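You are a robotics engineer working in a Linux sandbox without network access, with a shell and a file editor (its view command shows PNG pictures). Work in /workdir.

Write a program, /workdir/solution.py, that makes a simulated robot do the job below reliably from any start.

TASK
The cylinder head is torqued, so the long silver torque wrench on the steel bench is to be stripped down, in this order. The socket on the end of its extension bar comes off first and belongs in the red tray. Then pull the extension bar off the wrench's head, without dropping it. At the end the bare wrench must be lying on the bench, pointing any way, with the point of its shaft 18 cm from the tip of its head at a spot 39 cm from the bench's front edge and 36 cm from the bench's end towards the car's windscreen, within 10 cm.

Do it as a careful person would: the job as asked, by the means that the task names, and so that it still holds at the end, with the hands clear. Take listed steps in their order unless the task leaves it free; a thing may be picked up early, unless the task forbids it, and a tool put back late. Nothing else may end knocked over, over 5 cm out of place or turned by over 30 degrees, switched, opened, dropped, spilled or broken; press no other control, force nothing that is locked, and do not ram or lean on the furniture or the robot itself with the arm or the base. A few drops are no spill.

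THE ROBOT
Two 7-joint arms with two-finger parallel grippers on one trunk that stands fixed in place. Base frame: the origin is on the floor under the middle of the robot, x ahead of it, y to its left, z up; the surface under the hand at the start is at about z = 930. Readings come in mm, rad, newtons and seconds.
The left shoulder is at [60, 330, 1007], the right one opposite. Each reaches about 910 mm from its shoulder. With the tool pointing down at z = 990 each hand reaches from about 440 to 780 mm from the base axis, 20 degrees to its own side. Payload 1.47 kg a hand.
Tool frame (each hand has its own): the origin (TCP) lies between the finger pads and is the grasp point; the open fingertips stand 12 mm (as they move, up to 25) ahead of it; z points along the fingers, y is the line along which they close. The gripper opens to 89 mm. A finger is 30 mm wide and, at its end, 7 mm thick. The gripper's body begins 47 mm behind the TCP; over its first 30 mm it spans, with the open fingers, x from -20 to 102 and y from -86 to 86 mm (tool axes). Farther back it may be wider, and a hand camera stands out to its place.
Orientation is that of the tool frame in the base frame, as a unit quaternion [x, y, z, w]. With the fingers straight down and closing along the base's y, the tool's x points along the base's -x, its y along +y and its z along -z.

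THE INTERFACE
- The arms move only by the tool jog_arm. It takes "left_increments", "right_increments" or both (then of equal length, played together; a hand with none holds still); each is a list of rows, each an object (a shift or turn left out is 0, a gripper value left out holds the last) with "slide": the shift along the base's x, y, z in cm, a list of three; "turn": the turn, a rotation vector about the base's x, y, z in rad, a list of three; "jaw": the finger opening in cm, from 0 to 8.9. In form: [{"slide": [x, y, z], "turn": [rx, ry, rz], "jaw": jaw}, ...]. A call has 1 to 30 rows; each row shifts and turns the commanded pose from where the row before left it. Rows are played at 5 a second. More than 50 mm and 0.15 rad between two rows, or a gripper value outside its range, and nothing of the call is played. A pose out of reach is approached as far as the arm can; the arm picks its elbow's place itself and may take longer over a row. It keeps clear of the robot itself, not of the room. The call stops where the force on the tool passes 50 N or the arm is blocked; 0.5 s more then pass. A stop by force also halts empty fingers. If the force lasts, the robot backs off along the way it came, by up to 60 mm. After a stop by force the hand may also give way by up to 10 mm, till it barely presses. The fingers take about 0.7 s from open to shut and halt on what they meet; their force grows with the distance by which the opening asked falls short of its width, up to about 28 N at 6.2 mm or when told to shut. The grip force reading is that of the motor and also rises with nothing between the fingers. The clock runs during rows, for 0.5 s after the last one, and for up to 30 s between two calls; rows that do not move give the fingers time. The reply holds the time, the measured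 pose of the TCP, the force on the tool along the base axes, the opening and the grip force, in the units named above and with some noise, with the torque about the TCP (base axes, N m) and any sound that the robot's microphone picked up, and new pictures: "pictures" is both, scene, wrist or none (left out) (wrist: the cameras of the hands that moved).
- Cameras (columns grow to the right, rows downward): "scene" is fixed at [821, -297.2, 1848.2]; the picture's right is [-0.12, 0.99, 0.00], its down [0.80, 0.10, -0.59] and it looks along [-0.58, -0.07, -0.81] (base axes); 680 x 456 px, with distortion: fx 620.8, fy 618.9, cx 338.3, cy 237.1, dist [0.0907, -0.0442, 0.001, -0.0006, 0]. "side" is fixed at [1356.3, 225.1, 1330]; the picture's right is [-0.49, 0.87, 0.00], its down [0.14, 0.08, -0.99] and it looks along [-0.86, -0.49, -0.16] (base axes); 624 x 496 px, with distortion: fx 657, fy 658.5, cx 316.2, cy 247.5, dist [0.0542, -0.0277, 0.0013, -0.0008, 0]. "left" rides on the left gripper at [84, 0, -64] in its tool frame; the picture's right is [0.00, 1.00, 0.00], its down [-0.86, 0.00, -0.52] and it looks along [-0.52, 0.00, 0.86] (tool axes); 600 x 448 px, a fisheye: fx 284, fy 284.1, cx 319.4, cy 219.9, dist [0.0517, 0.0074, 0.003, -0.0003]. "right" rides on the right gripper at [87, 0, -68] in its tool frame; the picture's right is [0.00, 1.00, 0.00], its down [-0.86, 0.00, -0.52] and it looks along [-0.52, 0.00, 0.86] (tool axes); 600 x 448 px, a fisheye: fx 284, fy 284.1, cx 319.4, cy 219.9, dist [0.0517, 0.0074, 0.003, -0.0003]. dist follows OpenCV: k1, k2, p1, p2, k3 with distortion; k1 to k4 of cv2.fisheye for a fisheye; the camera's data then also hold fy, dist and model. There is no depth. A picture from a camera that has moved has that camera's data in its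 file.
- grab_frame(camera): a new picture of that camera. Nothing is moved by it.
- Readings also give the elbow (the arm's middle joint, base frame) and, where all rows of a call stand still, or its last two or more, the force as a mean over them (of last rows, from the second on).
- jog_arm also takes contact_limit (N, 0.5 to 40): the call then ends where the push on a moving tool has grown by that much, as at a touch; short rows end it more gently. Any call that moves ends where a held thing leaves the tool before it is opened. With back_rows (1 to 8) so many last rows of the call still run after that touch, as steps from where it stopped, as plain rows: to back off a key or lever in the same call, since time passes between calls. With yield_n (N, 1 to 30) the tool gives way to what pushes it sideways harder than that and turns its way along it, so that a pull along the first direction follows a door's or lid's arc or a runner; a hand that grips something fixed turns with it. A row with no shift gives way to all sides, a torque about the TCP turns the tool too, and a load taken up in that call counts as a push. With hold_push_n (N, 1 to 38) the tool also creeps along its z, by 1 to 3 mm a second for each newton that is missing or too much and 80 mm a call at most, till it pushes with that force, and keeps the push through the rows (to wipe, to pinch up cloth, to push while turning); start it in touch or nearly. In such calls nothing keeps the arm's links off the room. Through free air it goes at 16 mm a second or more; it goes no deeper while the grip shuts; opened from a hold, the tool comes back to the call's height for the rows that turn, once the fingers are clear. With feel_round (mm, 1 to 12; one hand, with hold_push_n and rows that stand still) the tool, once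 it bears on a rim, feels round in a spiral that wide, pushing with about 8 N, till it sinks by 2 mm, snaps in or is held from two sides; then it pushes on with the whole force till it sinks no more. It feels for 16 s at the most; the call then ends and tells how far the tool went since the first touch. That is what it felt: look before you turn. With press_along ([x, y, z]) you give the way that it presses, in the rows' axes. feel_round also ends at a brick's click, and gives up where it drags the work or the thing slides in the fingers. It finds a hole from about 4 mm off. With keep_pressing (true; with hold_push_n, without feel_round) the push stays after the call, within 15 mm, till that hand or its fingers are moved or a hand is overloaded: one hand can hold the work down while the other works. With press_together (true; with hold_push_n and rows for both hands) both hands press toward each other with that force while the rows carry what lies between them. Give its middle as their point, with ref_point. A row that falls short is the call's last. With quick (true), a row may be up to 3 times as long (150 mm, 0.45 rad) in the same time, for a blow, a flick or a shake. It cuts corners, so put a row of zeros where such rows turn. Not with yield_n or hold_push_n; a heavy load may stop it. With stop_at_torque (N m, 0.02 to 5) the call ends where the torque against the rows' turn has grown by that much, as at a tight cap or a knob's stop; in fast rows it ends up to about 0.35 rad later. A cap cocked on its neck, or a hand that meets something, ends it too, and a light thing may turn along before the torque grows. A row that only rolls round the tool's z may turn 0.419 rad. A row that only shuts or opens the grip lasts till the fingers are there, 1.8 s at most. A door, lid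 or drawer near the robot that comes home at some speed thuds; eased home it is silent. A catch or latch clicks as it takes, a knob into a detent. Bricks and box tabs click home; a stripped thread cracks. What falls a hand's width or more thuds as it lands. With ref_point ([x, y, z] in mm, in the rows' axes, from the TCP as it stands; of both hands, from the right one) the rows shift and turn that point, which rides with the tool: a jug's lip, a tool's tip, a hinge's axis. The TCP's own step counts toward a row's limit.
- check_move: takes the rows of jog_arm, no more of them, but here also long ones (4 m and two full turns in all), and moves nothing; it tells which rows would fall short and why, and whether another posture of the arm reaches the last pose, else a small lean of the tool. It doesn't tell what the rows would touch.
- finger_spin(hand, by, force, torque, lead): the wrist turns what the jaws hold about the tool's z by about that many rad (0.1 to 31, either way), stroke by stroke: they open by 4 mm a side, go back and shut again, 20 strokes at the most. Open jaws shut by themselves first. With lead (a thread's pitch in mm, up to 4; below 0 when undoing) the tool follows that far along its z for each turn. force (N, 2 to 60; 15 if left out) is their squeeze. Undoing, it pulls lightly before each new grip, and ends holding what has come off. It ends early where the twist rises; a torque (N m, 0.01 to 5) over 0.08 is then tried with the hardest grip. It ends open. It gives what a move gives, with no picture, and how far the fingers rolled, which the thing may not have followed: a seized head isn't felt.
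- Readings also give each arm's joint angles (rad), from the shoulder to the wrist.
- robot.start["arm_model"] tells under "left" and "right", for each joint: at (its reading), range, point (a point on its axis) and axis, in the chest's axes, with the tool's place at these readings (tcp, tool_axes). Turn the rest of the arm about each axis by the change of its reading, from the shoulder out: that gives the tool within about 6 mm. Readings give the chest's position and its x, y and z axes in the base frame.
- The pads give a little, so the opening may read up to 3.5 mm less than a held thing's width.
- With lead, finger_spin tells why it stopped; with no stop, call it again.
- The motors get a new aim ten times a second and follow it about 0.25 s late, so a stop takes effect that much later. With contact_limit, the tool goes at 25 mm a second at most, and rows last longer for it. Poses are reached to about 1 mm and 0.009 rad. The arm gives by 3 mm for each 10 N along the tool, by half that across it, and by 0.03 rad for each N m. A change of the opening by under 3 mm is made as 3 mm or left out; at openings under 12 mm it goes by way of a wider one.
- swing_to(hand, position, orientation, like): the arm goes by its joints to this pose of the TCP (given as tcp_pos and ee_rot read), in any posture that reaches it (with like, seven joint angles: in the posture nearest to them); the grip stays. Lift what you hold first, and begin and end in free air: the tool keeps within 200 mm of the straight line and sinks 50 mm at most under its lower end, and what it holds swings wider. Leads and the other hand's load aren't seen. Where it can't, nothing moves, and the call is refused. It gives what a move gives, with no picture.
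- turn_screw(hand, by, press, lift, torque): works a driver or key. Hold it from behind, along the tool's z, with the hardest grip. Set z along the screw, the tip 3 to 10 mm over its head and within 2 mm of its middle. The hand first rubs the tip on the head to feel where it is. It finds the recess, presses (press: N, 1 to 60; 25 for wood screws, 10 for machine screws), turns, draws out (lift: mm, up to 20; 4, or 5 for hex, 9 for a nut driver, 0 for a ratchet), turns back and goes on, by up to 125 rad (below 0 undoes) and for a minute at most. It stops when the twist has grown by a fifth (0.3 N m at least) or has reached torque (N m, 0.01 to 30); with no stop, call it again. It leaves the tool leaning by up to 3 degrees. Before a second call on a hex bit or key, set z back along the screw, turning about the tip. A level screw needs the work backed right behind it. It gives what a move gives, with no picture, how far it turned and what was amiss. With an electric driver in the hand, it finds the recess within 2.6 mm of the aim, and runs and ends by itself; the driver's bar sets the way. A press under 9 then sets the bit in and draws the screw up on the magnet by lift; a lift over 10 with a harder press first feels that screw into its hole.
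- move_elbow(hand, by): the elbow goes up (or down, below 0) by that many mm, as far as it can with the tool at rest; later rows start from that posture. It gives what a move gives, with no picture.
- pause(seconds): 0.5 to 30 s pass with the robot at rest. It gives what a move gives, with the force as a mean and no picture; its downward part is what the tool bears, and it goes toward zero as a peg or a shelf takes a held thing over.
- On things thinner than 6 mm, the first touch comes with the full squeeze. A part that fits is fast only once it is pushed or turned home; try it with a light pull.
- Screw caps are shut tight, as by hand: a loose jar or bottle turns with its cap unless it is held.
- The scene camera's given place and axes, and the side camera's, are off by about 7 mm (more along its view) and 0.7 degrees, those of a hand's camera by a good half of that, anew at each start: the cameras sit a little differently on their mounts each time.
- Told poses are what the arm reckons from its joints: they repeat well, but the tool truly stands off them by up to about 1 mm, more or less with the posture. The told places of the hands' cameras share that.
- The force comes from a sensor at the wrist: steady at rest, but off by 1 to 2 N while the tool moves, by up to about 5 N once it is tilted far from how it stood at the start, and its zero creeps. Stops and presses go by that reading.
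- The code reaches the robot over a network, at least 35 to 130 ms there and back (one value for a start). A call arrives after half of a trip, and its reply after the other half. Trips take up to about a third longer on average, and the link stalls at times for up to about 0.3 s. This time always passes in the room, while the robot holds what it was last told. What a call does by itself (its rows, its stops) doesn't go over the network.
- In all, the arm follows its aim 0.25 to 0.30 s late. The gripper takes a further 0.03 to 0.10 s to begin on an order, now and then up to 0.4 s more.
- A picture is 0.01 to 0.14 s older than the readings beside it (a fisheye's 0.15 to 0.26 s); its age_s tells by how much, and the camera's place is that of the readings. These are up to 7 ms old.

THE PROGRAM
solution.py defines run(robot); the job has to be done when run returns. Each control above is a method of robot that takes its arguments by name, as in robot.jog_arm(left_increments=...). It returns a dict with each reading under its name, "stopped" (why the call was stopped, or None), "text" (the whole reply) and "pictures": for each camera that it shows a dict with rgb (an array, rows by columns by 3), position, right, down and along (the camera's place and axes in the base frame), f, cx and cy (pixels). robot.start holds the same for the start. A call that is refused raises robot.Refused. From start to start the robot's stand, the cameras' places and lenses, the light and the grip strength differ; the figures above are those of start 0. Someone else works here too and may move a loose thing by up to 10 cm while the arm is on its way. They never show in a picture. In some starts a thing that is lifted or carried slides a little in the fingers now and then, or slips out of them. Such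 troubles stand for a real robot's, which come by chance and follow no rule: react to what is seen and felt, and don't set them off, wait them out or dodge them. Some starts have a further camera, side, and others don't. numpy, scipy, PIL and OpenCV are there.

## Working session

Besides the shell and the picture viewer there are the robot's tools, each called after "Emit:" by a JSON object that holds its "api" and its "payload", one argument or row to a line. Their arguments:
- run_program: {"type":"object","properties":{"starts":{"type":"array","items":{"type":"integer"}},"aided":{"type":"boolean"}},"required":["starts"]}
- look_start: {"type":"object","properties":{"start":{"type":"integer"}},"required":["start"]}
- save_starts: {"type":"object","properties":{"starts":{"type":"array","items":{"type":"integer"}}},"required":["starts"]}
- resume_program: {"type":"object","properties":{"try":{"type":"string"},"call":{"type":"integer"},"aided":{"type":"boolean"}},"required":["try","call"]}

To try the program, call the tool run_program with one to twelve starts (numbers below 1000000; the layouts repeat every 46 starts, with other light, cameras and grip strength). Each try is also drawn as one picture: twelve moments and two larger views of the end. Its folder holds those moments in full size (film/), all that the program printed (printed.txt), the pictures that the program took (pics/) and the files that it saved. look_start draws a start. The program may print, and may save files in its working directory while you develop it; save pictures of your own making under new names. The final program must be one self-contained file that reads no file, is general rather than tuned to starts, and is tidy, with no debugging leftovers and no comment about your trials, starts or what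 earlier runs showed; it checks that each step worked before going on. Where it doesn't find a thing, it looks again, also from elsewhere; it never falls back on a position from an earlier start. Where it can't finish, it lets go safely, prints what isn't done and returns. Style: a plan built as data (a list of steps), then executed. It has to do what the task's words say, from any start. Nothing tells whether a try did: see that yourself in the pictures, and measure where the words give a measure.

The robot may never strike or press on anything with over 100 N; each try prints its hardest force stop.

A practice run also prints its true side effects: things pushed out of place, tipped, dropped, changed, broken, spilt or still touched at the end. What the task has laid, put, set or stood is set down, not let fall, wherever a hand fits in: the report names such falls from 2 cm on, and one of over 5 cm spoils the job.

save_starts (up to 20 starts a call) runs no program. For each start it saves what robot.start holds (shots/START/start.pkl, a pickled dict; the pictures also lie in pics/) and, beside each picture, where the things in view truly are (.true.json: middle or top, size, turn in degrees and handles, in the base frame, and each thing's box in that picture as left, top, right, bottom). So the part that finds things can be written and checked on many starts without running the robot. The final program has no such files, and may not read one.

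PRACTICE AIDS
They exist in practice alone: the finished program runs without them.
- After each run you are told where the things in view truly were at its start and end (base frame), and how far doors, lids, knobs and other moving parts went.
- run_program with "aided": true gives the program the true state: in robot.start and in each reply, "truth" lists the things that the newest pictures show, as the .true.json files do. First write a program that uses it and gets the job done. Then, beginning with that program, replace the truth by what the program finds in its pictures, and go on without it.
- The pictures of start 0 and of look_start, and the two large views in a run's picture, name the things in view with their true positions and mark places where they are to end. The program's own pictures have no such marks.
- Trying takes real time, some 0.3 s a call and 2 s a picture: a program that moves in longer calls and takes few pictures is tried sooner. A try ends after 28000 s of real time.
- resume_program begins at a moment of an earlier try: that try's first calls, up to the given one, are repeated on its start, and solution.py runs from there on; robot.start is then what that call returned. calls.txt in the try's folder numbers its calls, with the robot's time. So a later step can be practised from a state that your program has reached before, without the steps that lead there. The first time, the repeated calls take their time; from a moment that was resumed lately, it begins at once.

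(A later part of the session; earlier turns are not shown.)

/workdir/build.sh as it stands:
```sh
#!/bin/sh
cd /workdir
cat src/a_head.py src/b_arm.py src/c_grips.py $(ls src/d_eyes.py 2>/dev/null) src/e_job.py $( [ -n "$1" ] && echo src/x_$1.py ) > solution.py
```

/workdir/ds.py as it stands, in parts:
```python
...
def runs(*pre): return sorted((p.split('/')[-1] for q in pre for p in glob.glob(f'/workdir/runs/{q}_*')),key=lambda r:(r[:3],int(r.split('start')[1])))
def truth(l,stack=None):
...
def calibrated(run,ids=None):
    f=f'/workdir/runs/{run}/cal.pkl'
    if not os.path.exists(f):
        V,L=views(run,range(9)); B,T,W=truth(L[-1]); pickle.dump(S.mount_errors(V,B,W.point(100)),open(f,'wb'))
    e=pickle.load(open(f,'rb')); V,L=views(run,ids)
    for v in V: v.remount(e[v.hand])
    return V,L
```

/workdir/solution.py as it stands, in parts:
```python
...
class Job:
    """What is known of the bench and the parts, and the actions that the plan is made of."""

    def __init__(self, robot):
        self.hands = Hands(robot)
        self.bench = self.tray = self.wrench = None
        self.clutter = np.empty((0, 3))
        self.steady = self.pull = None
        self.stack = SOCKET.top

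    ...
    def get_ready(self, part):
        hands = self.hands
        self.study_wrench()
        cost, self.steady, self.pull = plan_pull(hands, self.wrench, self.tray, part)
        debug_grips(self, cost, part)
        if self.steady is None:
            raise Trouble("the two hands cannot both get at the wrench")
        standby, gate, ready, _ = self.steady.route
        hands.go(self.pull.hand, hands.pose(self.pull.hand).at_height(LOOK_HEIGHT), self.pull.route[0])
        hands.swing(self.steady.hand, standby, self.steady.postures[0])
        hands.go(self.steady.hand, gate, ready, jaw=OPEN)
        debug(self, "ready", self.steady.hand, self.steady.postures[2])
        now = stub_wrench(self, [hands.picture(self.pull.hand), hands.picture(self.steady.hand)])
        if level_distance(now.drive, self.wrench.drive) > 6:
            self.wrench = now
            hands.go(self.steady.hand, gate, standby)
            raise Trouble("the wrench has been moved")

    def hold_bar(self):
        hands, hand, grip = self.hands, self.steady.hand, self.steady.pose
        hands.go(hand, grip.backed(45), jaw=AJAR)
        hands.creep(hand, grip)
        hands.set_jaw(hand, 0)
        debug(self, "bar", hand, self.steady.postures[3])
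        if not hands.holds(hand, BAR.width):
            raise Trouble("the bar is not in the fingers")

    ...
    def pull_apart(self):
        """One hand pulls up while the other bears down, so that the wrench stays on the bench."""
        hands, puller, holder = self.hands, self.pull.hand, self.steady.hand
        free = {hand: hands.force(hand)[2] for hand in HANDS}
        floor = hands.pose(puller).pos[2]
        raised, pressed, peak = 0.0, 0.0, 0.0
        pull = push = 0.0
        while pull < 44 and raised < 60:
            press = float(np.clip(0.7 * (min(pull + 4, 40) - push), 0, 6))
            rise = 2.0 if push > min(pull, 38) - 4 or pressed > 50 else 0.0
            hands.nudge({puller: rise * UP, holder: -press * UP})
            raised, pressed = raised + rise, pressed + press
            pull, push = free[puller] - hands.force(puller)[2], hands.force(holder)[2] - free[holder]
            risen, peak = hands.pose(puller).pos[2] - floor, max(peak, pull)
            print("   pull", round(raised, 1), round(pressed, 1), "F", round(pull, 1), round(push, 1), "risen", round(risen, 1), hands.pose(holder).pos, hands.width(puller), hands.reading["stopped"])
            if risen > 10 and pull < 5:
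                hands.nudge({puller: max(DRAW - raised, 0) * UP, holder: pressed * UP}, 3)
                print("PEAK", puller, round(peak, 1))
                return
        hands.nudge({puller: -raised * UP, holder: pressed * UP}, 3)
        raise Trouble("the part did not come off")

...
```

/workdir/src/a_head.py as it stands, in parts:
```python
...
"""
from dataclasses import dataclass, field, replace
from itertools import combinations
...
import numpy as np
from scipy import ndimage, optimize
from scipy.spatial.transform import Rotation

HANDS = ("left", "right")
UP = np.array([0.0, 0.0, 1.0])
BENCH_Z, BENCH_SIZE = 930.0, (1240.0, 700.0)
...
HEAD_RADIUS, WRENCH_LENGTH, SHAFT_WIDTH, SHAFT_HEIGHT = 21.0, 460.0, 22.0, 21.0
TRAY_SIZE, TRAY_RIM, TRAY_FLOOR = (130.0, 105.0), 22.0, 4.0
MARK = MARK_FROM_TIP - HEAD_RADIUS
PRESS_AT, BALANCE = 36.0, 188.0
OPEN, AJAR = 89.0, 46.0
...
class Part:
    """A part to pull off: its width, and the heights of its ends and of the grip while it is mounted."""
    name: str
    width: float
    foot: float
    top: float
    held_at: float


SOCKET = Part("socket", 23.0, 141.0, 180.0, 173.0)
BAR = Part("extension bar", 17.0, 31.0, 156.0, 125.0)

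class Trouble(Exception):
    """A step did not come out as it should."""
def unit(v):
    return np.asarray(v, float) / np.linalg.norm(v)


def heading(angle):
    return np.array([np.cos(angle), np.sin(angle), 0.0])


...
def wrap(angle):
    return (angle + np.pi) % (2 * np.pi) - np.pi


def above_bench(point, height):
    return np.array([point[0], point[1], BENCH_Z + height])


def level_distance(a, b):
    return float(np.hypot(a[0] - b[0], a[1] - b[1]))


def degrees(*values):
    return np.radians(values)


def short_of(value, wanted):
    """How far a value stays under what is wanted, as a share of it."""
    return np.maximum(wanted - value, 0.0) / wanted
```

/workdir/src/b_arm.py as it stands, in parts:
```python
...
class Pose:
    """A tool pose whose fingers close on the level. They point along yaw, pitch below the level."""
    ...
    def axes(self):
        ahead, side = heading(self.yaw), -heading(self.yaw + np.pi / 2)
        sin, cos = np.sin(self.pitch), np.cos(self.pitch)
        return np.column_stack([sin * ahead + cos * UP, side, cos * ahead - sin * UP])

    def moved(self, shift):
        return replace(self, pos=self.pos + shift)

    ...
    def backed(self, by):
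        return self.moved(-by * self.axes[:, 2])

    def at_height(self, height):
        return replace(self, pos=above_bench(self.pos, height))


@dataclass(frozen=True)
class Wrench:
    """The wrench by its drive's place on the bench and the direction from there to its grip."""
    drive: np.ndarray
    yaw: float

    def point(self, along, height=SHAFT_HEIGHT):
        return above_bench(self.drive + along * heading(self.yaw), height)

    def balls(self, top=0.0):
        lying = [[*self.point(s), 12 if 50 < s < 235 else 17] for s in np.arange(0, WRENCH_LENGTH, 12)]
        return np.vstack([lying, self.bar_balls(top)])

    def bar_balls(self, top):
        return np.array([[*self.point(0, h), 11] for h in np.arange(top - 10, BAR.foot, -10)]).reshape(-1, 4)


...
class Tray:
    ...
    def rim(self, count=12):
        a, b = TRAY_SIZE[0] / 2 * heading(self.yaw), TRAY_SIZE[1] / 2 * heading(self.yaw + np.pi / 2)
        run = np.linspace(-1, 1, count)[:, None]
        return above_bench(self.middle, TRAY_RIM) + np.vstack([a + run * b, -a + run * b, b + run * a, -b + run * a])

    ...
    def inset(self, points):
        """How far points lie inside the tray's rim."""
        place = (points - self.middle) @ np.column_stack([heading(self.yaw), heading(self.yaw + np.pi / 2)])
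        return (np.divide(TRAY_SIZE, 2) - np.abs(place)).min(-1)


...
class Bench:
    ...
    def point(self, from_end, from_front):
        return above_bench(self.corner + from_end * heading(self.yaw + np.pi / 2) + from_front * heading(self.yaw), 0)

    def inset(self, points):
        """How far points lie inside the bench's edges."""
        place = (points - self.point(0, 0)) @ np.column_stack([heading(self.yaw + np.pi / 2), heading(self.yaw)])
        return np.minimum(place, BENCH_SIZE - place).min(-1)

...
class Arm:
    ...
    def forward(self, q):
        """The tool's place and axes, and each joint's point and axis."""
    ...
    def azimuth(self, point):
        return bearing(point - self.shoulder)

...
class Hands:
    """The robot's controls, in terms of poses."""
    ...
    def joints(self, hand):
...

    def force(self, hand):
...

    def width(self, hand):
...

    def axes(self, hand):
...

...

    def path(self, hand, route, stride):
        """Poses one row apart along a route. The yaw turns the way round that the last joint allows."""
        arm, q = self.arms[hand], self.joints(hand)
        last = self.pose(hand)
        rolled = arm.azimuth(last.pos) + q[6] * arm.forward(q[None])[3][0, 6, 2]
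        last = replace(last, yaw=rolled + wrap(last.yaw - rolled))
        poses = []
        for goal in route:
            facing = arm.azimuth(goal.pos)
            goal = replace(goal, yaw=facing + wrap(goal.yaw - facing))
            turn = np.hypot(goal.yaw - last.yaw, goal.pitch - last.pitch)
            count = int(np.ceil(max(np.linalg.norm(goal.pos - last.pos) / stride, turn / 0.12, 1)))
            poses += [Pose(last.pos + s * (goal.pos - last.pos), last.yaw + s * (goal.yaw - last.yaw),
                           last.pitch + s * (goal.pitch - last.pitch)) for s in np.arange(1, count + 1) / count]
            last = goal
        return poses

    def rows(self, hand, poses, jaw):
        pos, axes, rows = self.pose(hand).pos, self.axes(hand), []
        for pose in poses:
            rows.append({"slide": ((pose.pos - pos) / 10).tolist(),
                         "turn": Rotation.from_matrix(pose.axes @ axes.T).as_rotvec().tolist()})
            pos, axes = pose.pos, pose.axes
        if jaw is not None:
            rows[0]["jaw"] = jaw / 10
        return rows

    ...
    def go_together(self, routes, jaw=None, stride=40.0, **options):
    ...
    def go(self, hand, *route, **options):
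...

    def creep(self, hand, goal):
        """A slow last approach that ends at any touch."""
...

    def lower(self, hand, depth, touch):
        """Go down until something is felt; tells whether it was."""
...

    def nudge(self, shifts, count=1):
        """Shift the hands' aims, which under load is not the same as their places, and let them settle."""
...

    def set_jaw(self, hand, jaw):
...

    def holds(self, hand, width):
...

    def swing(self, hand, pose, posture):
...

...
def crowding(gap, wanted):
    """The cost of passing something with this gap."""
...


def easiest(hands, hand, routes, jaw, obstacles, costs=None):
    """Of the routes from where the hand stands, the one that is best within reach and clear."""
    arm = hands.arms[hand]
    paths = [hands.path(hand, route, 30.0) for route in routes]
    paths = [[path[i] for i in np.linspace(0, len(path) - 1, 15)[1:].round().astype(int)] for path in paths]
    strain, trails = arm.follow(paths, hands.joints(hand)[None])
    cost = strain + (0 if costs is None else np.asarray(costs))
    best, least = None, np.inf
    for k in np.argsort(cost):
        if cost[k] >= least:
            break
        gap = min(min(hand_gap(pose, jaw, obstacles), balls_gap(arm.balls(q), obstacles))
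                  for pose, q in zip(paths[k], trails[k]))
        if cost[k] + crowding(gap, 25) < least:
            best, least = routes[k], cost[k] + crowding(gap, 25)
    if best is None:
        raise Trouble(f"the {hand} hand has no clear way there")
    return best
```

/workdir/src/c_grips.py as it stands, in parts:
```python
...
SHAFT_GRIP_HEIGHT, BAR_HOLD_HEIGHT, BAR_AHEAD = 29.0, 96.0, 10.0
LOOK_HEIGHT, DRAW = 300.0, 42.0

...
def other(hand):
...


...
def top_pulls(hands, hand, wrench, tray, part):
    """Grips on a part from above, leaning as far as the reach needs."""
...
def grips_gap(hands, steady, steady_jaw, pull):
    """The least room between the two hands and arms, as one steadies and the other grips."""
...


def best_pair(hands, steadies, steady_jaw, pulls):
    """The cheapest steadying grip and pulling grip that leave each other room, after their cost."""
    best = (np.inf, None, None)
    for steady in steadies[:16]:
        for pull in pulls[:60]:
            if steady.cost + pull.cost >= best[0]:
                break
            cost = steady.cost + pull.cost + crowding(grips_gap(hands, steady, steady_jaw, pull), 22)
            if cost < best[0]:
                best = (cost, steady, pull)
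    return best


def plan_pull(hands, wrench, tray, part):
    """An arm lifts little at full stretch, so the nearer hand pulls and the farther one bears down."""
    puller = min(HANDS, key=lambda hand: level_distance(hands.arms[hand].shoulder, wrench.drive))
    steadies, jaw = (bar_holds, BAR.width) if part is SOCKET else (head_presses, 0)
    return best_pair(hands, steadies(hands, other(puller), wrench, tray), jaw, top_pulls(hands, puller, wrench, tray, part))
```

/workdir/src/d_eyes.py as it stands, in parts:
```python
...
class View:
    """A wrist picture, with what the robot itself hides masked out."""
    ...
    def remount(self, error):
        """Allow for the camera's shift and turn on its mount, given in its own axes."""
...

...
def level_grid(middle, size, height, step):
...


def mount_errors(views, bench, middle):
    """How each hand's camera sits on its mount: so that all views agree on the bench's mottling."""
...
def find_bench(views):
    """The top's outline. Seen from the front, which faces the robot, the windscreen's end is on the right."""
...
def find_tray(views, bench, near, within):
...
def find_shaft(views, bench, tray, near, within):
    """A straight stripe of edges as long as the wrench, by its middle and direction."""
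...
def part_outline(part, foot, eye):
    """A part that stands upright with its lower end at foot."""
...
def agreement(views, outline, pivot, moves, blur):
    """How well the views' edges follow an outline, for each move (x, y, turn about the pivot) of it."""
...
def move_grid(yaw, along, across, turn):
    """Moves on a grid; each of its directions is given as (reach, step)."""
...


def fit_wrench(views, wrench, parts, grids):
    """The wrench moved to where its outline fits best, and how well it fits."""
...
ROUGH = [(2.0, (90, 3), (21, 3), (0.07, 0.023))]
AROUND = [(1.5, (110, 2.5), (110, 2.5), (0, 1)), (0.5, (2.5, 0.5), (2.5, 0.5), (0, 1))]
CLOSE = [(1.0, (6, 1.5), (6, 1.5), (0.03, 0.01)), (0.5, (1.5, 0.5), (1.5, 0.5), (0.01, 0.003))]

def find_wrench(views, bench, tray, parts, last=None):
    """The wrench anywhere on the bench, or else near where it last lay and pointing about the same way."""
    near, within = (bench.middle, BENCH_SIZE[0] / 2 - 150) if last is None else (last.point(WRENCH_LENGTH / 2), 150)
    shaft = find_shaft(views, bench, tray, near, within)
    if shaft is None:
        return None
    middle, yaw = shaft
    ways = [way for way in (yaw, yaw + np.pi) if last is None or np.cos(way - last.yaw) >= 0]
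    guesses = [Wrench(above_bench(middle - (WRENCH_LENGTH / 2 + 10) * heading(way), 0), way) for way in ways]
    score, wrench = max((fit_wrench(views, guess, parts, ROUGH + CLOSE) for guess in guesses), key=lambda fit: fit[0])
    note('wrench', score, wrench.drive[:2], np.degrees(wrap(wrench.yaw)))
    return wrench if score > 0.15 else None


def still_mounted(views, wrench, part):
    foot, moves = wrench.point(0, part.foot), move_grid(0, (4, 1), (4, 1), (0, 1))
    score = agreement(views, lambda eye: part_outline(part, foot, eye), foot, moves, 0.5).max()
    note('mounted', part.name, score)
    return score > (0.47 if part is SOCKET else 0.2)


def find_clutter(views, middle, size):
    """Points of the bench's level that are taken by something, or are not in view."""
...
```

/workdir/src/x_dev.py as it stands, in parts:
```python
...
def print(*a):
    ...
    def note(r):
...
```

View /workdir/m.png

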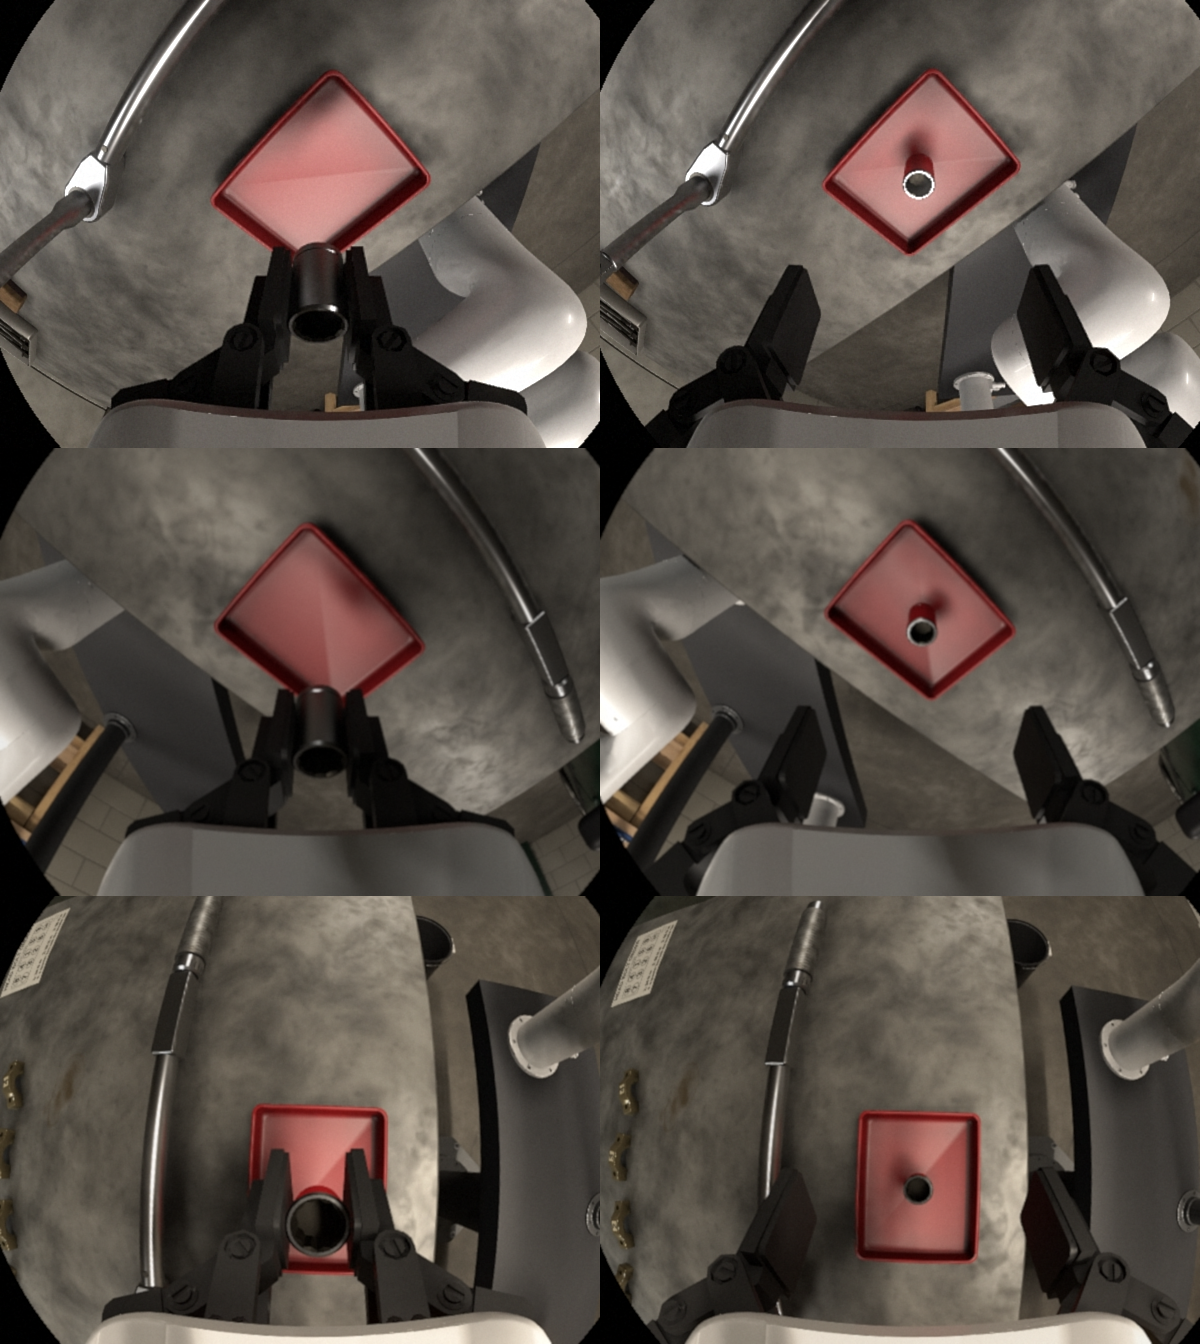

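```bash
cd /workdir && cp src/e_job.py /tmp/e_job_aided.py && cp src/x_dev.py /tmp/x_dev_aided.py && python - <<'E'
p='src/a_head.py'; s=open(p).read()
s=s.replace("from dataclasses import dataclass, field, replace","from dataclasses import dataclass, replace")
s=s.replace("from scipy import ndimage, optimize\n","from scipy import optimize, spatial\n")
s=s.replace('''    """A part to pull off: its width, and the heights of its ends and of the grip while it is mounted."""
    name: str
    width: float
    foot: float
    top: float
    held_at: float
''','''    """A part to pull off. While it is mounted, its ends and the place to hold it are at these heights."""
    name: str
    width: float
    foot: float
    top: float
    held_at: float
    shifts_balance: float
''')
s=s.replace('SOCKET = Part("socket", 23.0, 141.0, 180.0, 173.0)','SOCKET = Part("socket", 23.0, 141.0, 180.0, 173.0, -7.0)')
s=s.replace('BAR = Part("extension bar", 17.0, 31.0, 156.0, 125.0)','BAR = Part("extension bar", 17.0, 31.0, 156.0, 125.0, -26.0)')
open(p,'w').write(s)

p='src/b_arm.py'; s=open(p).read()
a=s.index("    def path(self, hand, route, stride):"); b=s.index("    def rows(self, hand, poses, jaw):")
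s=s[:a]+'''    def legs(self, hand, route):
        """A route's legs from where the hand stands. The yaw turns the way round that the last joint allows."""
        arm, q, here = self.arms[hand], self.joints(hand), self.pose(hand)
        rolled = arm.azimuth(here.pos) + q[6] * arm.forward(q[None])[3][0, 6, 2]
        poses = [here.unwound(rolled), *(pose.unwound(arm.azimuth(pose.pos)) for pose in route)]
        return list(zip(poses, poses[1:]))

    def path(self, hand, route, stride):
        """Poses one row apart along a route."""
        poses = []
        for a, b in self.legs(hand, route):
            rows = max(np.linalg.norm(b.pos - a.pos) / stride, np.hypot(b.yaw - a.yaw, b.pitch - a.pitch) / 0.12, 1)
            poses += a.steps_to(b, int(np.ceil(rows)))
        return poses

'''+s[b:]
s=s.replace('''        return replace(self, pos=above_bench(self.pos, height))
''','''        return replace(self, pos=above_bench(self.pos, height))

    def unwound(self, near):
        return replace(self, yaw=near + wrap(self.yaw - near))

    def steps_to(self, goal, count):
        return [Pose(self.pos + s * (goal.pos - self.pos), self.yaw + s * (goal.yaw - self.yaw),
                     self.pitch + s * (goal.pitch - self.pitch)) for s in np.arange(1, count + 1) / count]

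    def viewing(self, height):
        """The pose at this height from which the hand's camera shows this one's place, clear of the fingers."""
        pose = self.moved(-30 * self.axes[:, 0])
        return pose.backed((BENCH_Z + height - pose.pos[2]) / np.sin(self.pitch))
''')
s=s.replace('''    paths = [hands.path(hand, route, 30.0) for route in routes]
    paths = [[path[i] for i in np.linspace(0, len(path) - 1, 15)[1:].round().astype(int)] for path in paths]
''','''    paths = [[pose for a, b in hands.legs(hand, route) for pose in a.steps_to(b, 6)] for route in routes]
''')
open(p,'w').write(s)

p='src/c_grips.py'; s=open(p).read()
a=s.index("def plan_pull(")
s=s[:a]+'''def plan_pull(hands, wrench, tray, part, reach):
    """An arm lifts little at full stretch, so a hand within this reach pulls, and the other bears down."""
    steadies, jaw = (bar_holds, BAR.width) if part is SOCKET else (head_presses, 0)
    for puller in hands.by_distance(wrench.drive):
        if level_distance(hands.arms[puller].shoulder, wrench.drive) < reach:
            pair = best_pair(hands, steadies(hands, other(puller), wrench, tray), jaw,
                             top_pulls(hands, puller, wrench, tray, part))
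            if pair:
                return pair
    return None

'''
s=s.replace('''    """The cheapest steadying grip and pulling grip that leave each other room, after their cost."""
    best = (np.inf, None, None)
    for steady in steadies[:16]:
        for pull in pulls[:60]:
            if steady.cost + pull.cost >= best[0]:
                break
            cost = steady.cost + pull.cost + crowding(grips_gap(hands, steady, steady_jaw, pull), 22)
            if cost < best[0]:
                best = (cost, steady, pull)
    return best
''','''    """The cheapest steadying grip and pulling grip that leave each other room, if any do."""
    best, least = None, 4.0
    for steady in steadies[:16]:
        for pull in pulls[:60]:
            if steady.cost + pull.cost >= least:
                break
            cost = steady.cost + pull.cost + crowding(grips_gap(hands, steady, steady_jaw, pull), 22)
            if cost < least:
                best, least = (steady, pull), cost
    return best
''')
open(p,'w').write(s)
p='src/b_arm.py'; s=open(p).read()
s=s.replace('''    def legs(self, hand, route):''','''    def by_distance(self, point):
        return sorted(HANDS, key=lambda hand: level_distance(self.arms[hand].shoulder, point))

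    def legs(self, hand, route):''')
open(p,'w').write(s)

p='src/d_eyes.py'; s=open(p).read()
a=s.index("def find_wrench("); b=s.index("def still_mounted")
s=s[:a]+'''def find_wrench(views, bench, tray, parts, near, within, pointing):
    """The wrench with its middle near a place; if it is known how it pointed, it is not taken as turned round."""
    shaft = find_shaft(views, bench, tray, near, within)
    if shaft is None:
        return None
    middle, yaw = shaft
    ways = [way for way in (yaw, yaw + np.pi) if pointing is None or np.cos(way - pointing) >= 0]
    guesses = [Wrench(above_bench(middle - (WRENCH_LENGTH / 2 + 10) * heading(way), 0), way) for way in ways]
    score, wrench = max((fit_wrench(views, guess, parts, ROUGH + CLOSE) for guess in guesses), key=lambda fit: fit[0])
    note('wrench', score, wrench.drive[:2], np.degrees(wrap(wrench.yaw)))
    return wrench if score > 0.25 else None


'''+s[b:]
open(p,'w').write(s)
E
cat > t_sock.py <<'E'
from ds import *
import sys
np.set_printoptions(precision=2,suppress=True,linewidth=200)
N={}
S.note=lambda k,*a:N.__setitem__(k,a)
for r in runs(*sys.argv[1:]):
    V,L=calibrated(r); out=[]
    for ks in ((14,),(29,),(6,),(7,),(8,),(15,),(16,),(17,)):
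        if ks[-1]>=len(V): continue
        B,T,W=truth(L[ks[-1]]); foot=S.above_bench(T.middle,4); mv=S.move_grid(T.yaw,(52,2),(40,2),(0,1))
        sc=S.agreement([V[k] for k in ks],lambda eye:S.part_outline(S.SOCKET,foot,eye),foot,mv,1.0)
        out.append('%d: %.2f (%.0f)'%(ks[0],sc.max(),np.linalg.norm(mv[sc.argmax()])))
    print(r[9:].ljust(2),' | '.join(out))
E
./build.sh; python t_sock.py 007 008
```

```text
0  14: 0.68 (2) | 29: 0.67 (0) | 6: 0.22 (47) | 7: 0.16 (30) | 8: 0.21 (52) | 15: 0.71 (2) | 16: 0.64 (4) | 17: 0.67 (2)
1  14: 0.67 (2) | 29: 0.66 (2) | 6: 0.25 (51) | 7: 0.18 (31) | 8: 0.19 (31) | 15: 0.67 (0) | 16: 0.66 (0) | 17: 0.63 (0)
2  14: 0.63 (0) | 6: 0.25 (56) | 7: 0.18 (27) | 8: 0.19 (34) | 15: 0.60 (3) | 16: 0.67 (0) | 17: 0.65 (0)
3  14: 0.66 (2) | 29: 0.64 (2) | 6: 0.24 (59) | 7: 0.14 (31) | 8: 0.16 (40) | 15: 0.73 (2) | 16: 0.62 (2) | 17: 0.67 (2)
4  14: 0.68 (2) | 29: 0.66 (2) | 6: 0.25 (49) | 7: 0.18 (34) | 8: 0.19 (31) | 15: 0.72 (0) | 16: 0.67 (0) | 17: 0.65 (0)
5  14: 0.65 (2) | 6: 0.24 (63) | 7: 0.19 (27) | 8: 0.17 (34) | 15: 0.64 (4) | 16: 0.65 (4) | 17: 0.63 (4)
6  14: 0.67 (3) | 29: 0.69 (0) | 6: 0.23 (47) | 7: 0.15 (22) | 8: 0.20 (51) | 15: 0.72 (2) | 16: 0.64 (2) | 17: 0.69 (2)
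7  14: 0.68 (2) | 29: 0.67 (0) | 6: 0.25 (50) | 7: 0.22 (60) | 8: 0.19 (31) | 15: 0.68 (2) | 16: 0.67 (2) | 17: 0.67 (2)
8  14: 0.64 (2) | 6: 0.25 (55) | 7: 0.19 (31) | 8: 0.16 (21) | 15: 0.61 (3) | 16: 0.67 (2) | 17: 0.68 (2)
9  14: 0.66 (2) | 29: 0.68 (0) | 6: 0.22 (47) | 7: 0.12 (19) | 8: 0.13 (35) | 15: 0.72 (2) | 16: 0.62 (2) | 17: 0.67 (2)
10 14: 0.68 (2) | 29: 0.68 (2) | 6: 0.24 (50) | 7: 0.19 (31) | 8: 0.20 (29) | 15: 0.68 (2) | 16: 0.67 (3) | 17: 0.67 (2)
11 14: 0.63 (0) | 6: 0.25 (57) | 7: 0.20 (29) | 8: 0.17 (22) | 15: 0.62 (2) | 16: 0.65 (2) | 17: 0.66 (0)
12 14: 0.64 (2) | 29: 0.67 (0) | 6: 0.24 (47) | 7: 0.14 (31) | 8: 0.15 (35) | 15: 0.66 (3) | 16: 0.70 (0) | 17: 0.67 (2)
13 14: 0.69 (0) | 29: 0.68 (2) | 6: 0.26 (48) | 7: 0.20 (31) | 8: 0.20 (29) | 15: 0.69 (0) | 16: 0.68 (0) | 17: 0.68 (0)
14 14: 0.65 (0) | 6: 0.23 (58) | 7: 0.19 (27) | 8: 0.19 (34) | 15: 0.66 (3) | 16: 0.68 (0) | 17: 0.65 (3)
```

```bash
cd /workdir && cat >> src/d_eyes.py <<'E'


def find_socket(views, foot, yaw, reach):
    moves = move_grid(yaw, (reach[0], 2), (reach[1], 2), (0, 1))
    scores = agreement(views, lambda eye: part_outline(SOCKET, foot, eye), foot, moves, 1.0)
    note('socket', scores.max())
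    return foot + moves[scores.argmax()] if scores.max() > 0.45 else None

E
cat > src/e_job.py <<'E'

# ---------------------------------------------------------------- the job

class Job:
    """What is known of the bench and the parts, and the actions that the plan is made of."""

    def __init__(self, robot):
        self.hands = Hands(robot)
        self.mounts = {hand: np.zeros(6) for hand in HANDS}
        self.overview, self.views = [], []
        self.bench = self.tray = self.wrench = None
        self.located = self.in_doubt = self.socket_in_tray = self.wrench_at_spot = self.finished = False
        self.mounted, self.carried, self.standing = [BAR, SOCKET], None, np.empty((0, 4))
        self.reach, self.steady, self.pull = 670.0, None, None
        self.ways_in = {}

    @property
    def top(self):
        return self.mounted[-1].top if self.mounted else 0.0

    def obstacles(self, hand):
        return np.vstack([self.hands.balls(other(hand)), self.wrench.balls(self.top), self.standing])

    def lost(self, name):
        self.located = False
        return Trouble(f"the {name} was not found")

    # ---- getting out of the way

    def rest_pose(self, hand, azimuth=None, radius=330):
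        arm = self.hands.arms[hand]
        azimuth = 0.25 * arm.outward if azimuth is None else azimuth
        return Pose(arm.around(azimuth, radius, 380), azimuth, np.radians(57))

    def rest(self, *which):
        for hand in which or HANDS:
            here = self.hands.pose(hand)
            self.hands.go(hand, here.raised(max(BENCH_Z + LOOK_HEIGHT - here.pos[2], 0)), self.rest_pose(hand))

    def leave(self, hand):
        """Let go, unless a part is being carried, and go back the way the hand came in."""
        hands, route = self.hands, self.ways_in[hand]
        keep = self.carried is not None and hand == self.pull.hand
        if not keep and 5 < hands.width(hand) < AJAR - 12:
            hands.set_jaw(hand, AJAR - 8)
        here = hands.pose(hand)
        nearest = np.argmin([np.linalg.norm(pose.pos - here.pos) for pose in route])
        first, *further = route[:max(nearest, 1)][::-1]
        hands.go(hand, here.raised(6), first, stride=20.0)
        hands.go(hand, first, *further, jaw=None if keep else OPEN)
        del self.ways_in[hand]

    def back_off(self):
        if self.carried and not self.hands.holds(self.pull.hand, self.carried.width):
            print(f"The {self.carried.name} has slipped out of the fingers.")
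            self.carried = None
        for hand in reversed(list(self.ways_in)):
            self.leave(hand)

    # ---- looking

    def view(self, hand):
        view = View(self.hands.picture(hand), hand, self.hands)
        view.remount(self.mounts[hand])
        return view

    def look_at(self, hand, target, skew=0.0):
        """A view of the target from above, with the hand turned by about skew from facing it."""
        facing, up = self.hands.arms[hand].azimuth(target), self.hands.pose(hand).at_height(LOOK_HEIGHT)
        choices = [(share, pitch) for share in (1.0, 0.6, 0.2) for pitch in degrees(45, 55, 65, 75, 85)]
        routes = [[up, Pose(target, facing + share * skew, pitch).viewing(LOOK_HEIGHT)] for share, pitch in choices]
        costs = [1 - share + 2 * (pitch - 1.25) ** 2 for share, pitch in choices]
        self.hands.go(hand, *easiest(self.hands, hand, routes, OPEN, self.obstacles(hand), costs))
        return self.view(hand)

    def sweep(self, azimuths, radius):
        views = []
        for azimuth in azimuths:
            self.hands.go_together({hand: [self.rest_pose(hand, azimuth, radius)] for hand in HANDS})
            views += [self.view(hand) for hand in HANDS]
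        self.hands.go_together({hand: [self.rest_pose(hand)] for hand in HANDS})
        return views

    def survey(self):
        """Look all round with both hands; where that does not show everything, once more from elsewhere."""
        if self.wrench:
            self.rest()
        for azimuths, radius in ((degrees(0, -48, 48), 330), (degrees(20, 62, -20, -62), 380)):
            self.overview = self.views = views = self.sweep(azimuths, radius)
            bench = find_bench(views)
            if bench is None:
                continue
            self.mounts = mount_errors(views, bench, bench.spot)
            tray = find_tray(views, bench, bench.middle, BENCH_SIZE[0] / 2)
            wrench = tray and find_wrench(views, bench, tray, self.mounted, bench.middle, BENCH_SIZE[0] / 2 - 150,
                                          self.wrench and self.wrench.yaw)
            if wrench:
                self.bench, self.tray, self.wrench, self.located = bench, tray, wrench, True
                note('survey', bench.spot, tray.middle, wrench.drive)
                return
        raise Trouble("the bench, the tray and the wrench were not all found")

    def study_wrench(self):
        """Look closely from three sides. After a slip, also see whether the top part came off."""
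        hand, last = self.hands.by_distance(self.wrench.drive)[0], self.wrench
        self.views = [self.look_at(hand, last.point(MARK))]
        self.views += [self.look_at(hand, last.point(0, self.top), skew) for skew in degrees(-70, 70)]
        self.mounts = mount_errors(self.overview + self.views, self.bench, last.point(MARK))
        sure = self.mounted[:-1] if self.in_doubt else self.mounted
        wrench = find_wrench(self.views, self.bench, self.tray, sure, last.point(WRENCH_LENGTH / 2), 150, last.yaw)
        if wrench is None:
            raise self.lost("wrench")
        if self.in_doubt and not still_mounted(self.views, wrench, self.mounted[-1]):
            self.mounted = sure
        self.wrench, self.in_doubt = wrench, False

    def check_wrench_unmoved(self, *which):
        now = fit_wrench([self.view(hand) for hand in which], self.wrench, self.mounted, AROUND)[1]
        note('unmoved', level_distance(now.drive, self.wrench.drive))
        if level_distance(now.drive, self.wrench.drive) > 7:
            raise Trouble("the wrench is not where it was")

    def see_tray(self, view):
        tray = find_tray([view], self.bench, self.tray.middle, 150)
        if tray is None:
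            raise self.lost("tray")
        self.tray = tray

    def free_room(self):
        """Tells for points of the bench how far the nearest thing other than the wrench is, or an edge."""
        taken = find_clutter(self.views, self.wrench.point(MARK), 1000)
        taken = taken[spatial.KDTree(self.wrench.balls()[:, :2]).query(taken[:, :2])[0] > 35]
        tree = spatial.KDTree(np.vstack([taken, self.tray.rim(), self.standing[:, :3]])[:, :2])
        return lambda points: np.where(self.tray.inset(points) < 0, tree.query(points[..., :2])[0], 0)

    # ---- pulling the top part off

    def choose_grips(self):
        """Where the hands cannot both get at the wrench, it is first moved to where they can."""
        pair = plan_pull(self.hands, self.wrench, self.tray, self.mounted[-1], self.reach)
        if pair is None:
            self.bring_within_reach()
            self.study_wrench()
            pair = plan_pull(self.hands, self.wrench, self.tray, self.mounted[-1], self.reach)
        if pair is None:
            raise Trouble("the two hands cannot both get at the wrench")
        self.steady, self.pull = pair
        debug_grips(self)

    def line_up(self):
        hands, steady, pull = self.hands, self.steady, self.pull
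        hands.go(pull.hand, hands.pose(pull.hand).at_height(LOOK_HEIGHT), pull.route[0])
        hands.swing(steady.hand, steady.route[0], steady.postures[0])
        self.ways_in[steady.hand] = steady.route
        hands.go(steady.hand, *steady.route[1:3])
        self.check_wrench_unmoved(*HANDS)

    def hold_bar(self):
        hands, hand, grip = self.hands, self.steady.hand, self.steady.pose
        hands.go(hand, grip.backed(45), jaw=AJAR)
        hands.creep(hand, grip)
        hands.set_jaw(hand, 0)
        if not hands.holds(hand, BAR.width):
            raise Trouble("the bar is not in the fingers")

    def press_head(self):
        hands, hand, press = self.hands, self.steady.hand, self.steady.pose
        hands.set_jaw(hand, 0)
        hands.go(hand, press.raised(14), stride=10.0, contact_limit=8)
        if not hands.lower(hand, 24, 3):
            raise Trouble("the fingertips did not meet the wrench's head")
        note('pressed at', hands.pose(hand).pos - press.pos)

    def take(self, hand, route, width):
        """Come down along a route and close the fingers on something of this width."""
        self.ways_in[hand] = route
        self.hands.go(hand, route[-2], jaw=AJAR)
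        self.hands.creep(hand, route[-1])
        self.hands.set_jaw(hand, 0)
        note('took', self.hands.width(hand), self.hands.force(hand))
        if not self.hands.holds(hand, width):
            raise Trouble("the fingers did not close on it")

    def grip_top_part(self):
        self.take(self.pull.hand, self.pull.route, self.mounted[-1].width)

    def pull_apart(self):
        """One hand pulls up while the other bears down, so that the wrench stays on the bench."""
        hands, puller, holder, part = self.hands, self.pull.hand, self.steady.hand, self.mounted[-1]
        free, floor = {hand: hands.force(hand)[2] for hand in HANDS}, hands.pose(puller).pos[2]
        raised = pressed = pull = push = peak = 0.0
        off, self.in_doubt = False, True
        while not off and pull < 44 and raised < 60:
            press = float(np.clip(0.7 * (min(pull + 4, 40) - push), 0, 6))
            rise = 2.0 if push > min(pull, 38) - 4 or pressed > 50 else 0.0
            hands.nudge({puller: rise * UP, holder: -press * UP})
            raised, pressed = raised + rise, pressed + press
            pull, push = free[puller] - hands.force(puller)[2], hands.force(holder)[2] - free[holder]
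            off = hands.pose(puller).pos[2] - floor > 10 and pull < 5
            peak = max(peak, pull)
        note('pulled', off, raised, pressed, peak, hands.width(puller))
        hands.nudge({puller: (max(DRAW - raised, 0) if off else -raised) * UP, holder: pressed * UP}, 3)
        if not off:
            self.reach = level_distance(hands.arms[puller].shoulder, self.wrench.drive) - 50
            raise Trouble(f"the {part.name} did not come off")
        if not hands.holds(puller, part.width):
            raise Trouble(f"the fingers slipped off the {part.name}")
        self.carried, self.in_doubt = self.mounted.pop(), False
        del self.ways_in[puller]
        self.leave(holder)

    # ---- setting parts down

    def set_down(self, over, down):
        """Lower the carried part by touch, for it may have slid in the fingers, and let go."""
        hands, hand = self.hands, self.pull.hand
        self.ways_in[hand] = [down.raised(120), down.raised(50), down]
        hands.go(hand, over, down.raised(30), stride=20.0)
        touched = hands.lower(hand, 42, 3)
        note('set down', touched, hands.pose(hand).pos - down.pos, hands.width(hand))
        if not touched or not hands.holds(hand, self.carried.width):
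            raise Trouble(f"the {self.carried.name} did not come to rest")
        self.carried = None
        self.leave(hand)

    def put_socket(self):
        hands, hand = self.hands, self.pull.hand
        now, height = hands.pose(hand), TRAY_FLOOR + SOCKET.held_at - SOCKET.foot
        routes, turns = [], np.radians(np.arange(-180, 180, 20))
        for turn in turns:
            down = Pose(above_bench(self.tray.middle, height), now.yaw + turn, self.pull.pose.pitch)
            look = down.viewing(160)
            routes.append([now.moved(0.4 * (look.pos - now.pos) * [1, 1, 0]), look, down.raised(50), down])
        aside, look, _, down = easiest(hands, hand, routes, AJAR, self.obstacles(hand), 0.1 * np.abs(turns))
        hands.go(hand, aside, look, stride=25.0)
        self.see_tray(self.view(hand))
        if level_distance(self.tray.middle, down.pos) > 15:
            raise Trouble("the tray is not where it was")
        self.set_down(down.raised(50), down)

    def look_in_tray(self):
        view = self.look_at(self.hands.by_distance(self.tray.middle)[0], self.tray.middle)
        self.see_tray(view)
        found = find_socket([view], above_bench(self.tray.middle, TRAY_FLOOR), self.tray.yaw, np.divide(TRAY_SIZE, 2) - 12)
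        self.socket_in_tray = found is not None

    def stand_part(self):
        """Stand the carried part on a free patch of the bench, out of the wrench's way."""
        hands, hand, part = self.hands, self.pull.hand, self.carried
        now, height = hands.pose(hand), part.held_at - part.foot
        way = np.vstack([wrench.balls() for wrench in self.wrench.steps_to(self.wrench.marked_at(self.bench.spot), 8)])
        spots = level_grid(self.wrench.drive, 600, 0, 30).reshape(-1, 3)
        room = np.minimum(self.free_room()(spots), self.bench.inset(spots))
        berth = spatial.KDTree(way[:, :2]).query(spots[:, :2])[0]
        costs = 6 * short_of(room, 100) ** 2 + 6 * short_of(berth, 140) ** 2 + np.linalg.norm((spots - now.pos)[:, :2], axis=1) / 300
        keep, routes = np.argsort(costs)[:40], []
        for spot in spots[keep]:
            turn = hands.arms[hand].azimuth(spot) - hands.arms[hand].azimuth(now.pos)
            down = Pose(above_bench(spot, height), now.yaw + turn, self.pull.pose.pitch)
            routes.append([down.raised(70), down])
        over, down = easiest(hands, hand, routes, AJAR, hands.balls(other(hand)), costs[keep])
        note('stand at', down.pos)
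        self.standing = Wrench(down.pos, 0.0).bar_balls(part.top - part.foot)
        self.set_down(over, down)

    # ---- moving the wrench

    def place_costs(self, places):
        """What it costs to lay the wrench at each place, by the room there and on the way."""
        room, costs = self.free_room(), []
        for place in places:
            way = np.array([wrench.balls()[:, :3] for wrench in self.wrench.steps_to(place, 8)])
            costs.append(8 * short_of(room(way[-1]).min(), 50) ** 2 + 3 * short_of(room(way).min(), 25) ** 2
                         + 8 * short_of(self.bench.inset(way[-1]).min(), 30) ** 2)
        return np.array(costs)

    def carry_wrench(self, places, costs):
        """Take the wrench where it balances and carry it, just clear of the bench, to the easiest of the places."""
        hands, balance = self.hands, BALANCE + sum(part.shifts_balance for part in self.mounted)
        start = self.wrench.point(balance, SHAFT_GRIP_HEIGHT)
        hand = hands.by_distance((start + places[0].point(balance)) / 2)[0]
        self.rest(other(hand))
        routes, prices = [], []
        for place, cost in zip(places, costs):
            for flip in (0, np.pi):
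                for pitch in degrees(75, 90, 105):
                    grip = Pose(start, self.wrench.yaw + flip, pitch)
                    goal = Pose(place.point(balance, SHAFT_GRIP_HEIGHT), place.yaw + flip, pitch)
                    routes.append([hands.pose(hand).at_height(LOOK_HEIGHT), grip.raised(170), grip, goal])
                    prices.append(cost + 4 * (pitch - np.pi / 2) ** 2)
        around = np.vstack([hands.balls(other(hand)), self.standing, self.tray.balls(), self.wrench.bar_balls(self.top)])
        up, above, grip, goal = easiest(hands, hand, routes, AJAR, around, prices)
        note('carry', hand, grip.pos, goal.pos, np.degrees([grip.yaw, goal.yaw, grip.pitch]))
        hands.go(hand, up, above)
        self.check_wrench_unmoved(hand)
        self.take(hand, [above, grip.raised(40), grip], SHAFT_WIDTH)
        try:
            hands.go(hand, grip.raised(LIFT), stride=6.0)
            hands.go(hand, goal.raised(LIFT - 6), stride=15.0)
        finally:
            here = hands.pose(hand)
            if hands.holds(hand, SHAFT_WIDTH):
                note('lowered', here.pos, hands.lower(hand, LIFT + 8, 15), hands.pose(hand).pos, hands.force(hand))
            yaw = self.wrench.yaw + wrap(here.yaw - grip.yaw)
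            self.wrench = Wrench(above_bench(here.pos - balance * heading(yaw), 0), yaw)
            inward = 60 * unit((hands.arms[hand].shoulder - here.pos) * [1, 1, 0])
            self.ways_in[hand] = [here.moved(inward + 110 * UP), here.raised(30), here]
        self.leave(hand)

    def bring_within_reach(self):
        hands = self.hands
        yaws = (self.wrench.yaw, self.wrench.yaw + wrap(2 * (self.bench.yaw + np.pi / 2 - self.wrench.yaw)) / 2)
        places = [Wrench(drive, yaw) for drive in level_grid(self.wrench.drive, 300, 0, 30).reshape(-1, 3) for yaw in yaws]
        near, far = np.sort([[level_distance(arm.shoulder, place.drive) for arm in hands.arms.values()] for place in places]).T
        costs = (self.place_costs(places) + (np.maximum(far - 740, 0) / 100) ** 2
                 + (np.maximum(near - self.reach + 40, 0) / 20) ** 2 + (np.maximum(330 - near, 0) / 50) ** 2
                 + [level_distance(place.drive, self.wrench.drive) / 300 for place in places])
        for k in np.argsort(costs)[:30:2]:
            if all(plan_pull(hands, places[k], self.tray, part, self.reach - 10) for part in self.mounted):
                return self.carry_wrench([places[k]], [0.0])
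        raise Trouble("there is no place where both hands can get at the wrench")

    def lay_wrench_at_spot(self):
        spot = self.bench.spot
        self.views += [self.look_at(self.hands.by_distance(spot)[0], spot)]
        marks = [mark for mark in level_grid(spot, 120, 0, 15).reshape(-1, 3) if level_distance(mark, spot) < 61]
        choices = [(mark, turn) for mark in marks for turn in degrees(0, -12, 12, -25, 25)]
        places = [replace(self.wrench, yaw=self.wrench.yaw + turn).marked_at(mark) for mark, turn in choices]
        costs = self.place_costs(places) + [3 * (level_distance(mark, spot) / 40) ** 2 + 3 * abs(turn) for mark, turn in choices]
        keep = np.argsort(costs)[:60]
        self.carry_wrench([places[k] for k in keep], costs[keep])

    def check_spot(self):
        off = level_distance(self.wrench.point(MARK), self.bench.spot)
        note('off spot', off)
        self.wrench_at_spot = off < 75

    def finish(self):
        self.rest()
        self.finished = True


# ---------------------------------------------------------------- the plan

@dataclass(frozen=True)
class Step:
    """Actions that are run in their order, again if need be, until the step's check holds."""
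    aim: str
    actions: list
    done: Callable


PLAN = [
    Step("find the bench, the tray and the wrench",
         [Job.survey],
         lambda job: job.located),
    Step("pull the socket off the extension bar",
         [Job.study_wrench, Job.choose_grips, Job.line_up, Job.hold_bar, Job.grip_top_part, Job.pull_apart],
         lambda job: SOCKET not in job.mounted),
    Step("put the socket in the red tray",
         [Job.put_socket, Job.look_in_tray],
         lambda job: job.socket_in_tray),
    Step("pull the extension bar off the wrench",
         [Job.study_wrench, Job.choose_grips, Job.line_up, Job.press_head, Job.grip_top_part, Job.pull_apart],
         lambda job: BAR not in job.mounted),
    Step("set the extension bar down",
         [Job.stand_part],
         lambda job: job.carried is None),
    Step("lay the wrench at its spot",
         [Job.study_wrench, Job.check_spot, Job.lay_wrench_at_spot, Job.study_wrench, Job.check_spot],
         lambda job: job.wrench_at_spot),
    Step("look the work over and take the hands clear",
         [Job.look_in_tray, Job.finish],
         lambda job: job.finished),
]
TRIES = 5


def attempt(job, actions, done=lambda job: False):
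    try:
        for action in actions:
            note('--', round(job.hands.reading["clock"]), action.__name__)
            action(job)
            if done(job):
                return
    except (Trouble, job.hands.robot.Refused) as trouble:
        print(f"{action.__name__}: {trouble}")


def run(robot):
    job, tries = Job(robot), {step.aim: 0 for step in PLAN}
    dev_hook(job)
    while True:
        open_steps = [step for step in PLAN if not step.done(job)]
        if not open_steps or tries[open_steps[0].aim] == TRIES:
            break
        step = open_steps[0]
        tries[step.aim] += 1
        attempt(job, step.actions, step.done)
        attempt(job, [Job.back_off])
    if open_steps:
        attempt(job, [Job.stand_part] if job.carried else [])
        attempt(job, [Job.back_off, Job.rest])
        print("Not done: " + "; ".join(step.aim for step in open_steps))
    else:
        print("Done.")
E
python - <<'E'
p='/workdir/src/b_arm.py'; s=open(p).read()
s=s.replace('''    def balls(self, top=0.0):
        lying''','''    def marked_at(self, point):
        return replace(self, drive=above_bench(point - MARK * heading(self.yaw), 0))

    def steps_to(self, place, count):
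        return [Wrench(self.drive + s * (place.drive - self.drive), self.yaw + s * wrap(place.yaw - self.yaw))
                for s in np.linspace(0, 1, count)]

    def balls(self, top=0.0):
        lying''')
open(p,'w').write(s)
p='/workdir/src/c_grips.py'; s=open(p).read()
s=s.replace("LOOK_HEIGHT, DRAW = 300.0, 42.0","LOOK_HEIGHT, DRAW, LIFT = 300.0, 42.0, 24.0")
open(p,'w').write(s)
E
cat > src/x_dev.py <<'E'


# ---------------- dev only
import pickle, time
KNOWN = {}
LOG = []
_out = open("dev.txt", "w")
np.set_printoptions(precision=2, suppress=True, linewidth=200)
def note(*a):
    print(*[round(float(x), 2) if isinstance(x, (float, np.floating)) else x for x in a], file=_out, flush=True)

def dev_hook(job):
    play = job.hands.play
    def logged(rows, **options):
        r = play(rows, **options)
        t = job.hands.reading["text"]
        if "short" in t or r or "thud" in t:
            note("   REPLY", round(job.hands.reading["clock"]), [l[:400] for l in t.split("\n") if "short" in l or "stopped" in l or "thud" in l], {h: (job.hands.pose(h).pos, job.hands.width(h)) for h in rows})
        return r
    job.hands.play = logged
    hands = job.hands
    def seen(r):
        for t in r.get("truth", []):
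            key = t["name"] if t["name"] != "cam bearing cap" else t["name"] + str(t["yaw"])
            if key in KNOWN and "centre" in t and np.linalg.norm(np.subtract(t["centre"], KNOWN[key]["centre"])) > 8 and t["name"] not in ("torque wrench grip", "old head bolt"):
                note("   MOVED", round(hands.reading["clock"], 1), key, KNOWN[key]["centre"], "->", t["centre"], t.get("yaw"), t.get("tilt"))
            KNOWN[key] = t
    seen(hands.robot.start)
    def picture(hand):
        hands.reading = hands.robot.pause(seconds=0.5)
        r = hands.robot.grab_frame(camera=hand)
        p = r["pictures"][hand]
        seen(r)
        LOG.append({"hand": hand, "pic": {k: v for k, v in p.items()}, "truth": dict(KNOWN), "stack": job.top, "mounts": dict(job.mounts),
                    "reading": {k: v for k, v in hands.reading.items() if k not in ("pictures", "text")}})
        pickle.dump(LOG[-1], open(f"log{len(LOG) - 1:02d}.pkl", "wb"))
        note("   pic", len(LOG) - 1, hand)
        return p
    hands.picture = picture

def debug_grips(job):
    f = lambda g: (g.hand, np.degrees([wrap(g.pose.yaw - job.hands.arms[g.hand].azimuth(job.wrench.drive)), g.pose.pitch]).round(), round(g.cost, 2))
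    note("grips", *f(job.steady), *f(job.pull))
E
./build.sh dev; python -c "import solution"; rm -f dev.txt
```

```text
(no output)
```

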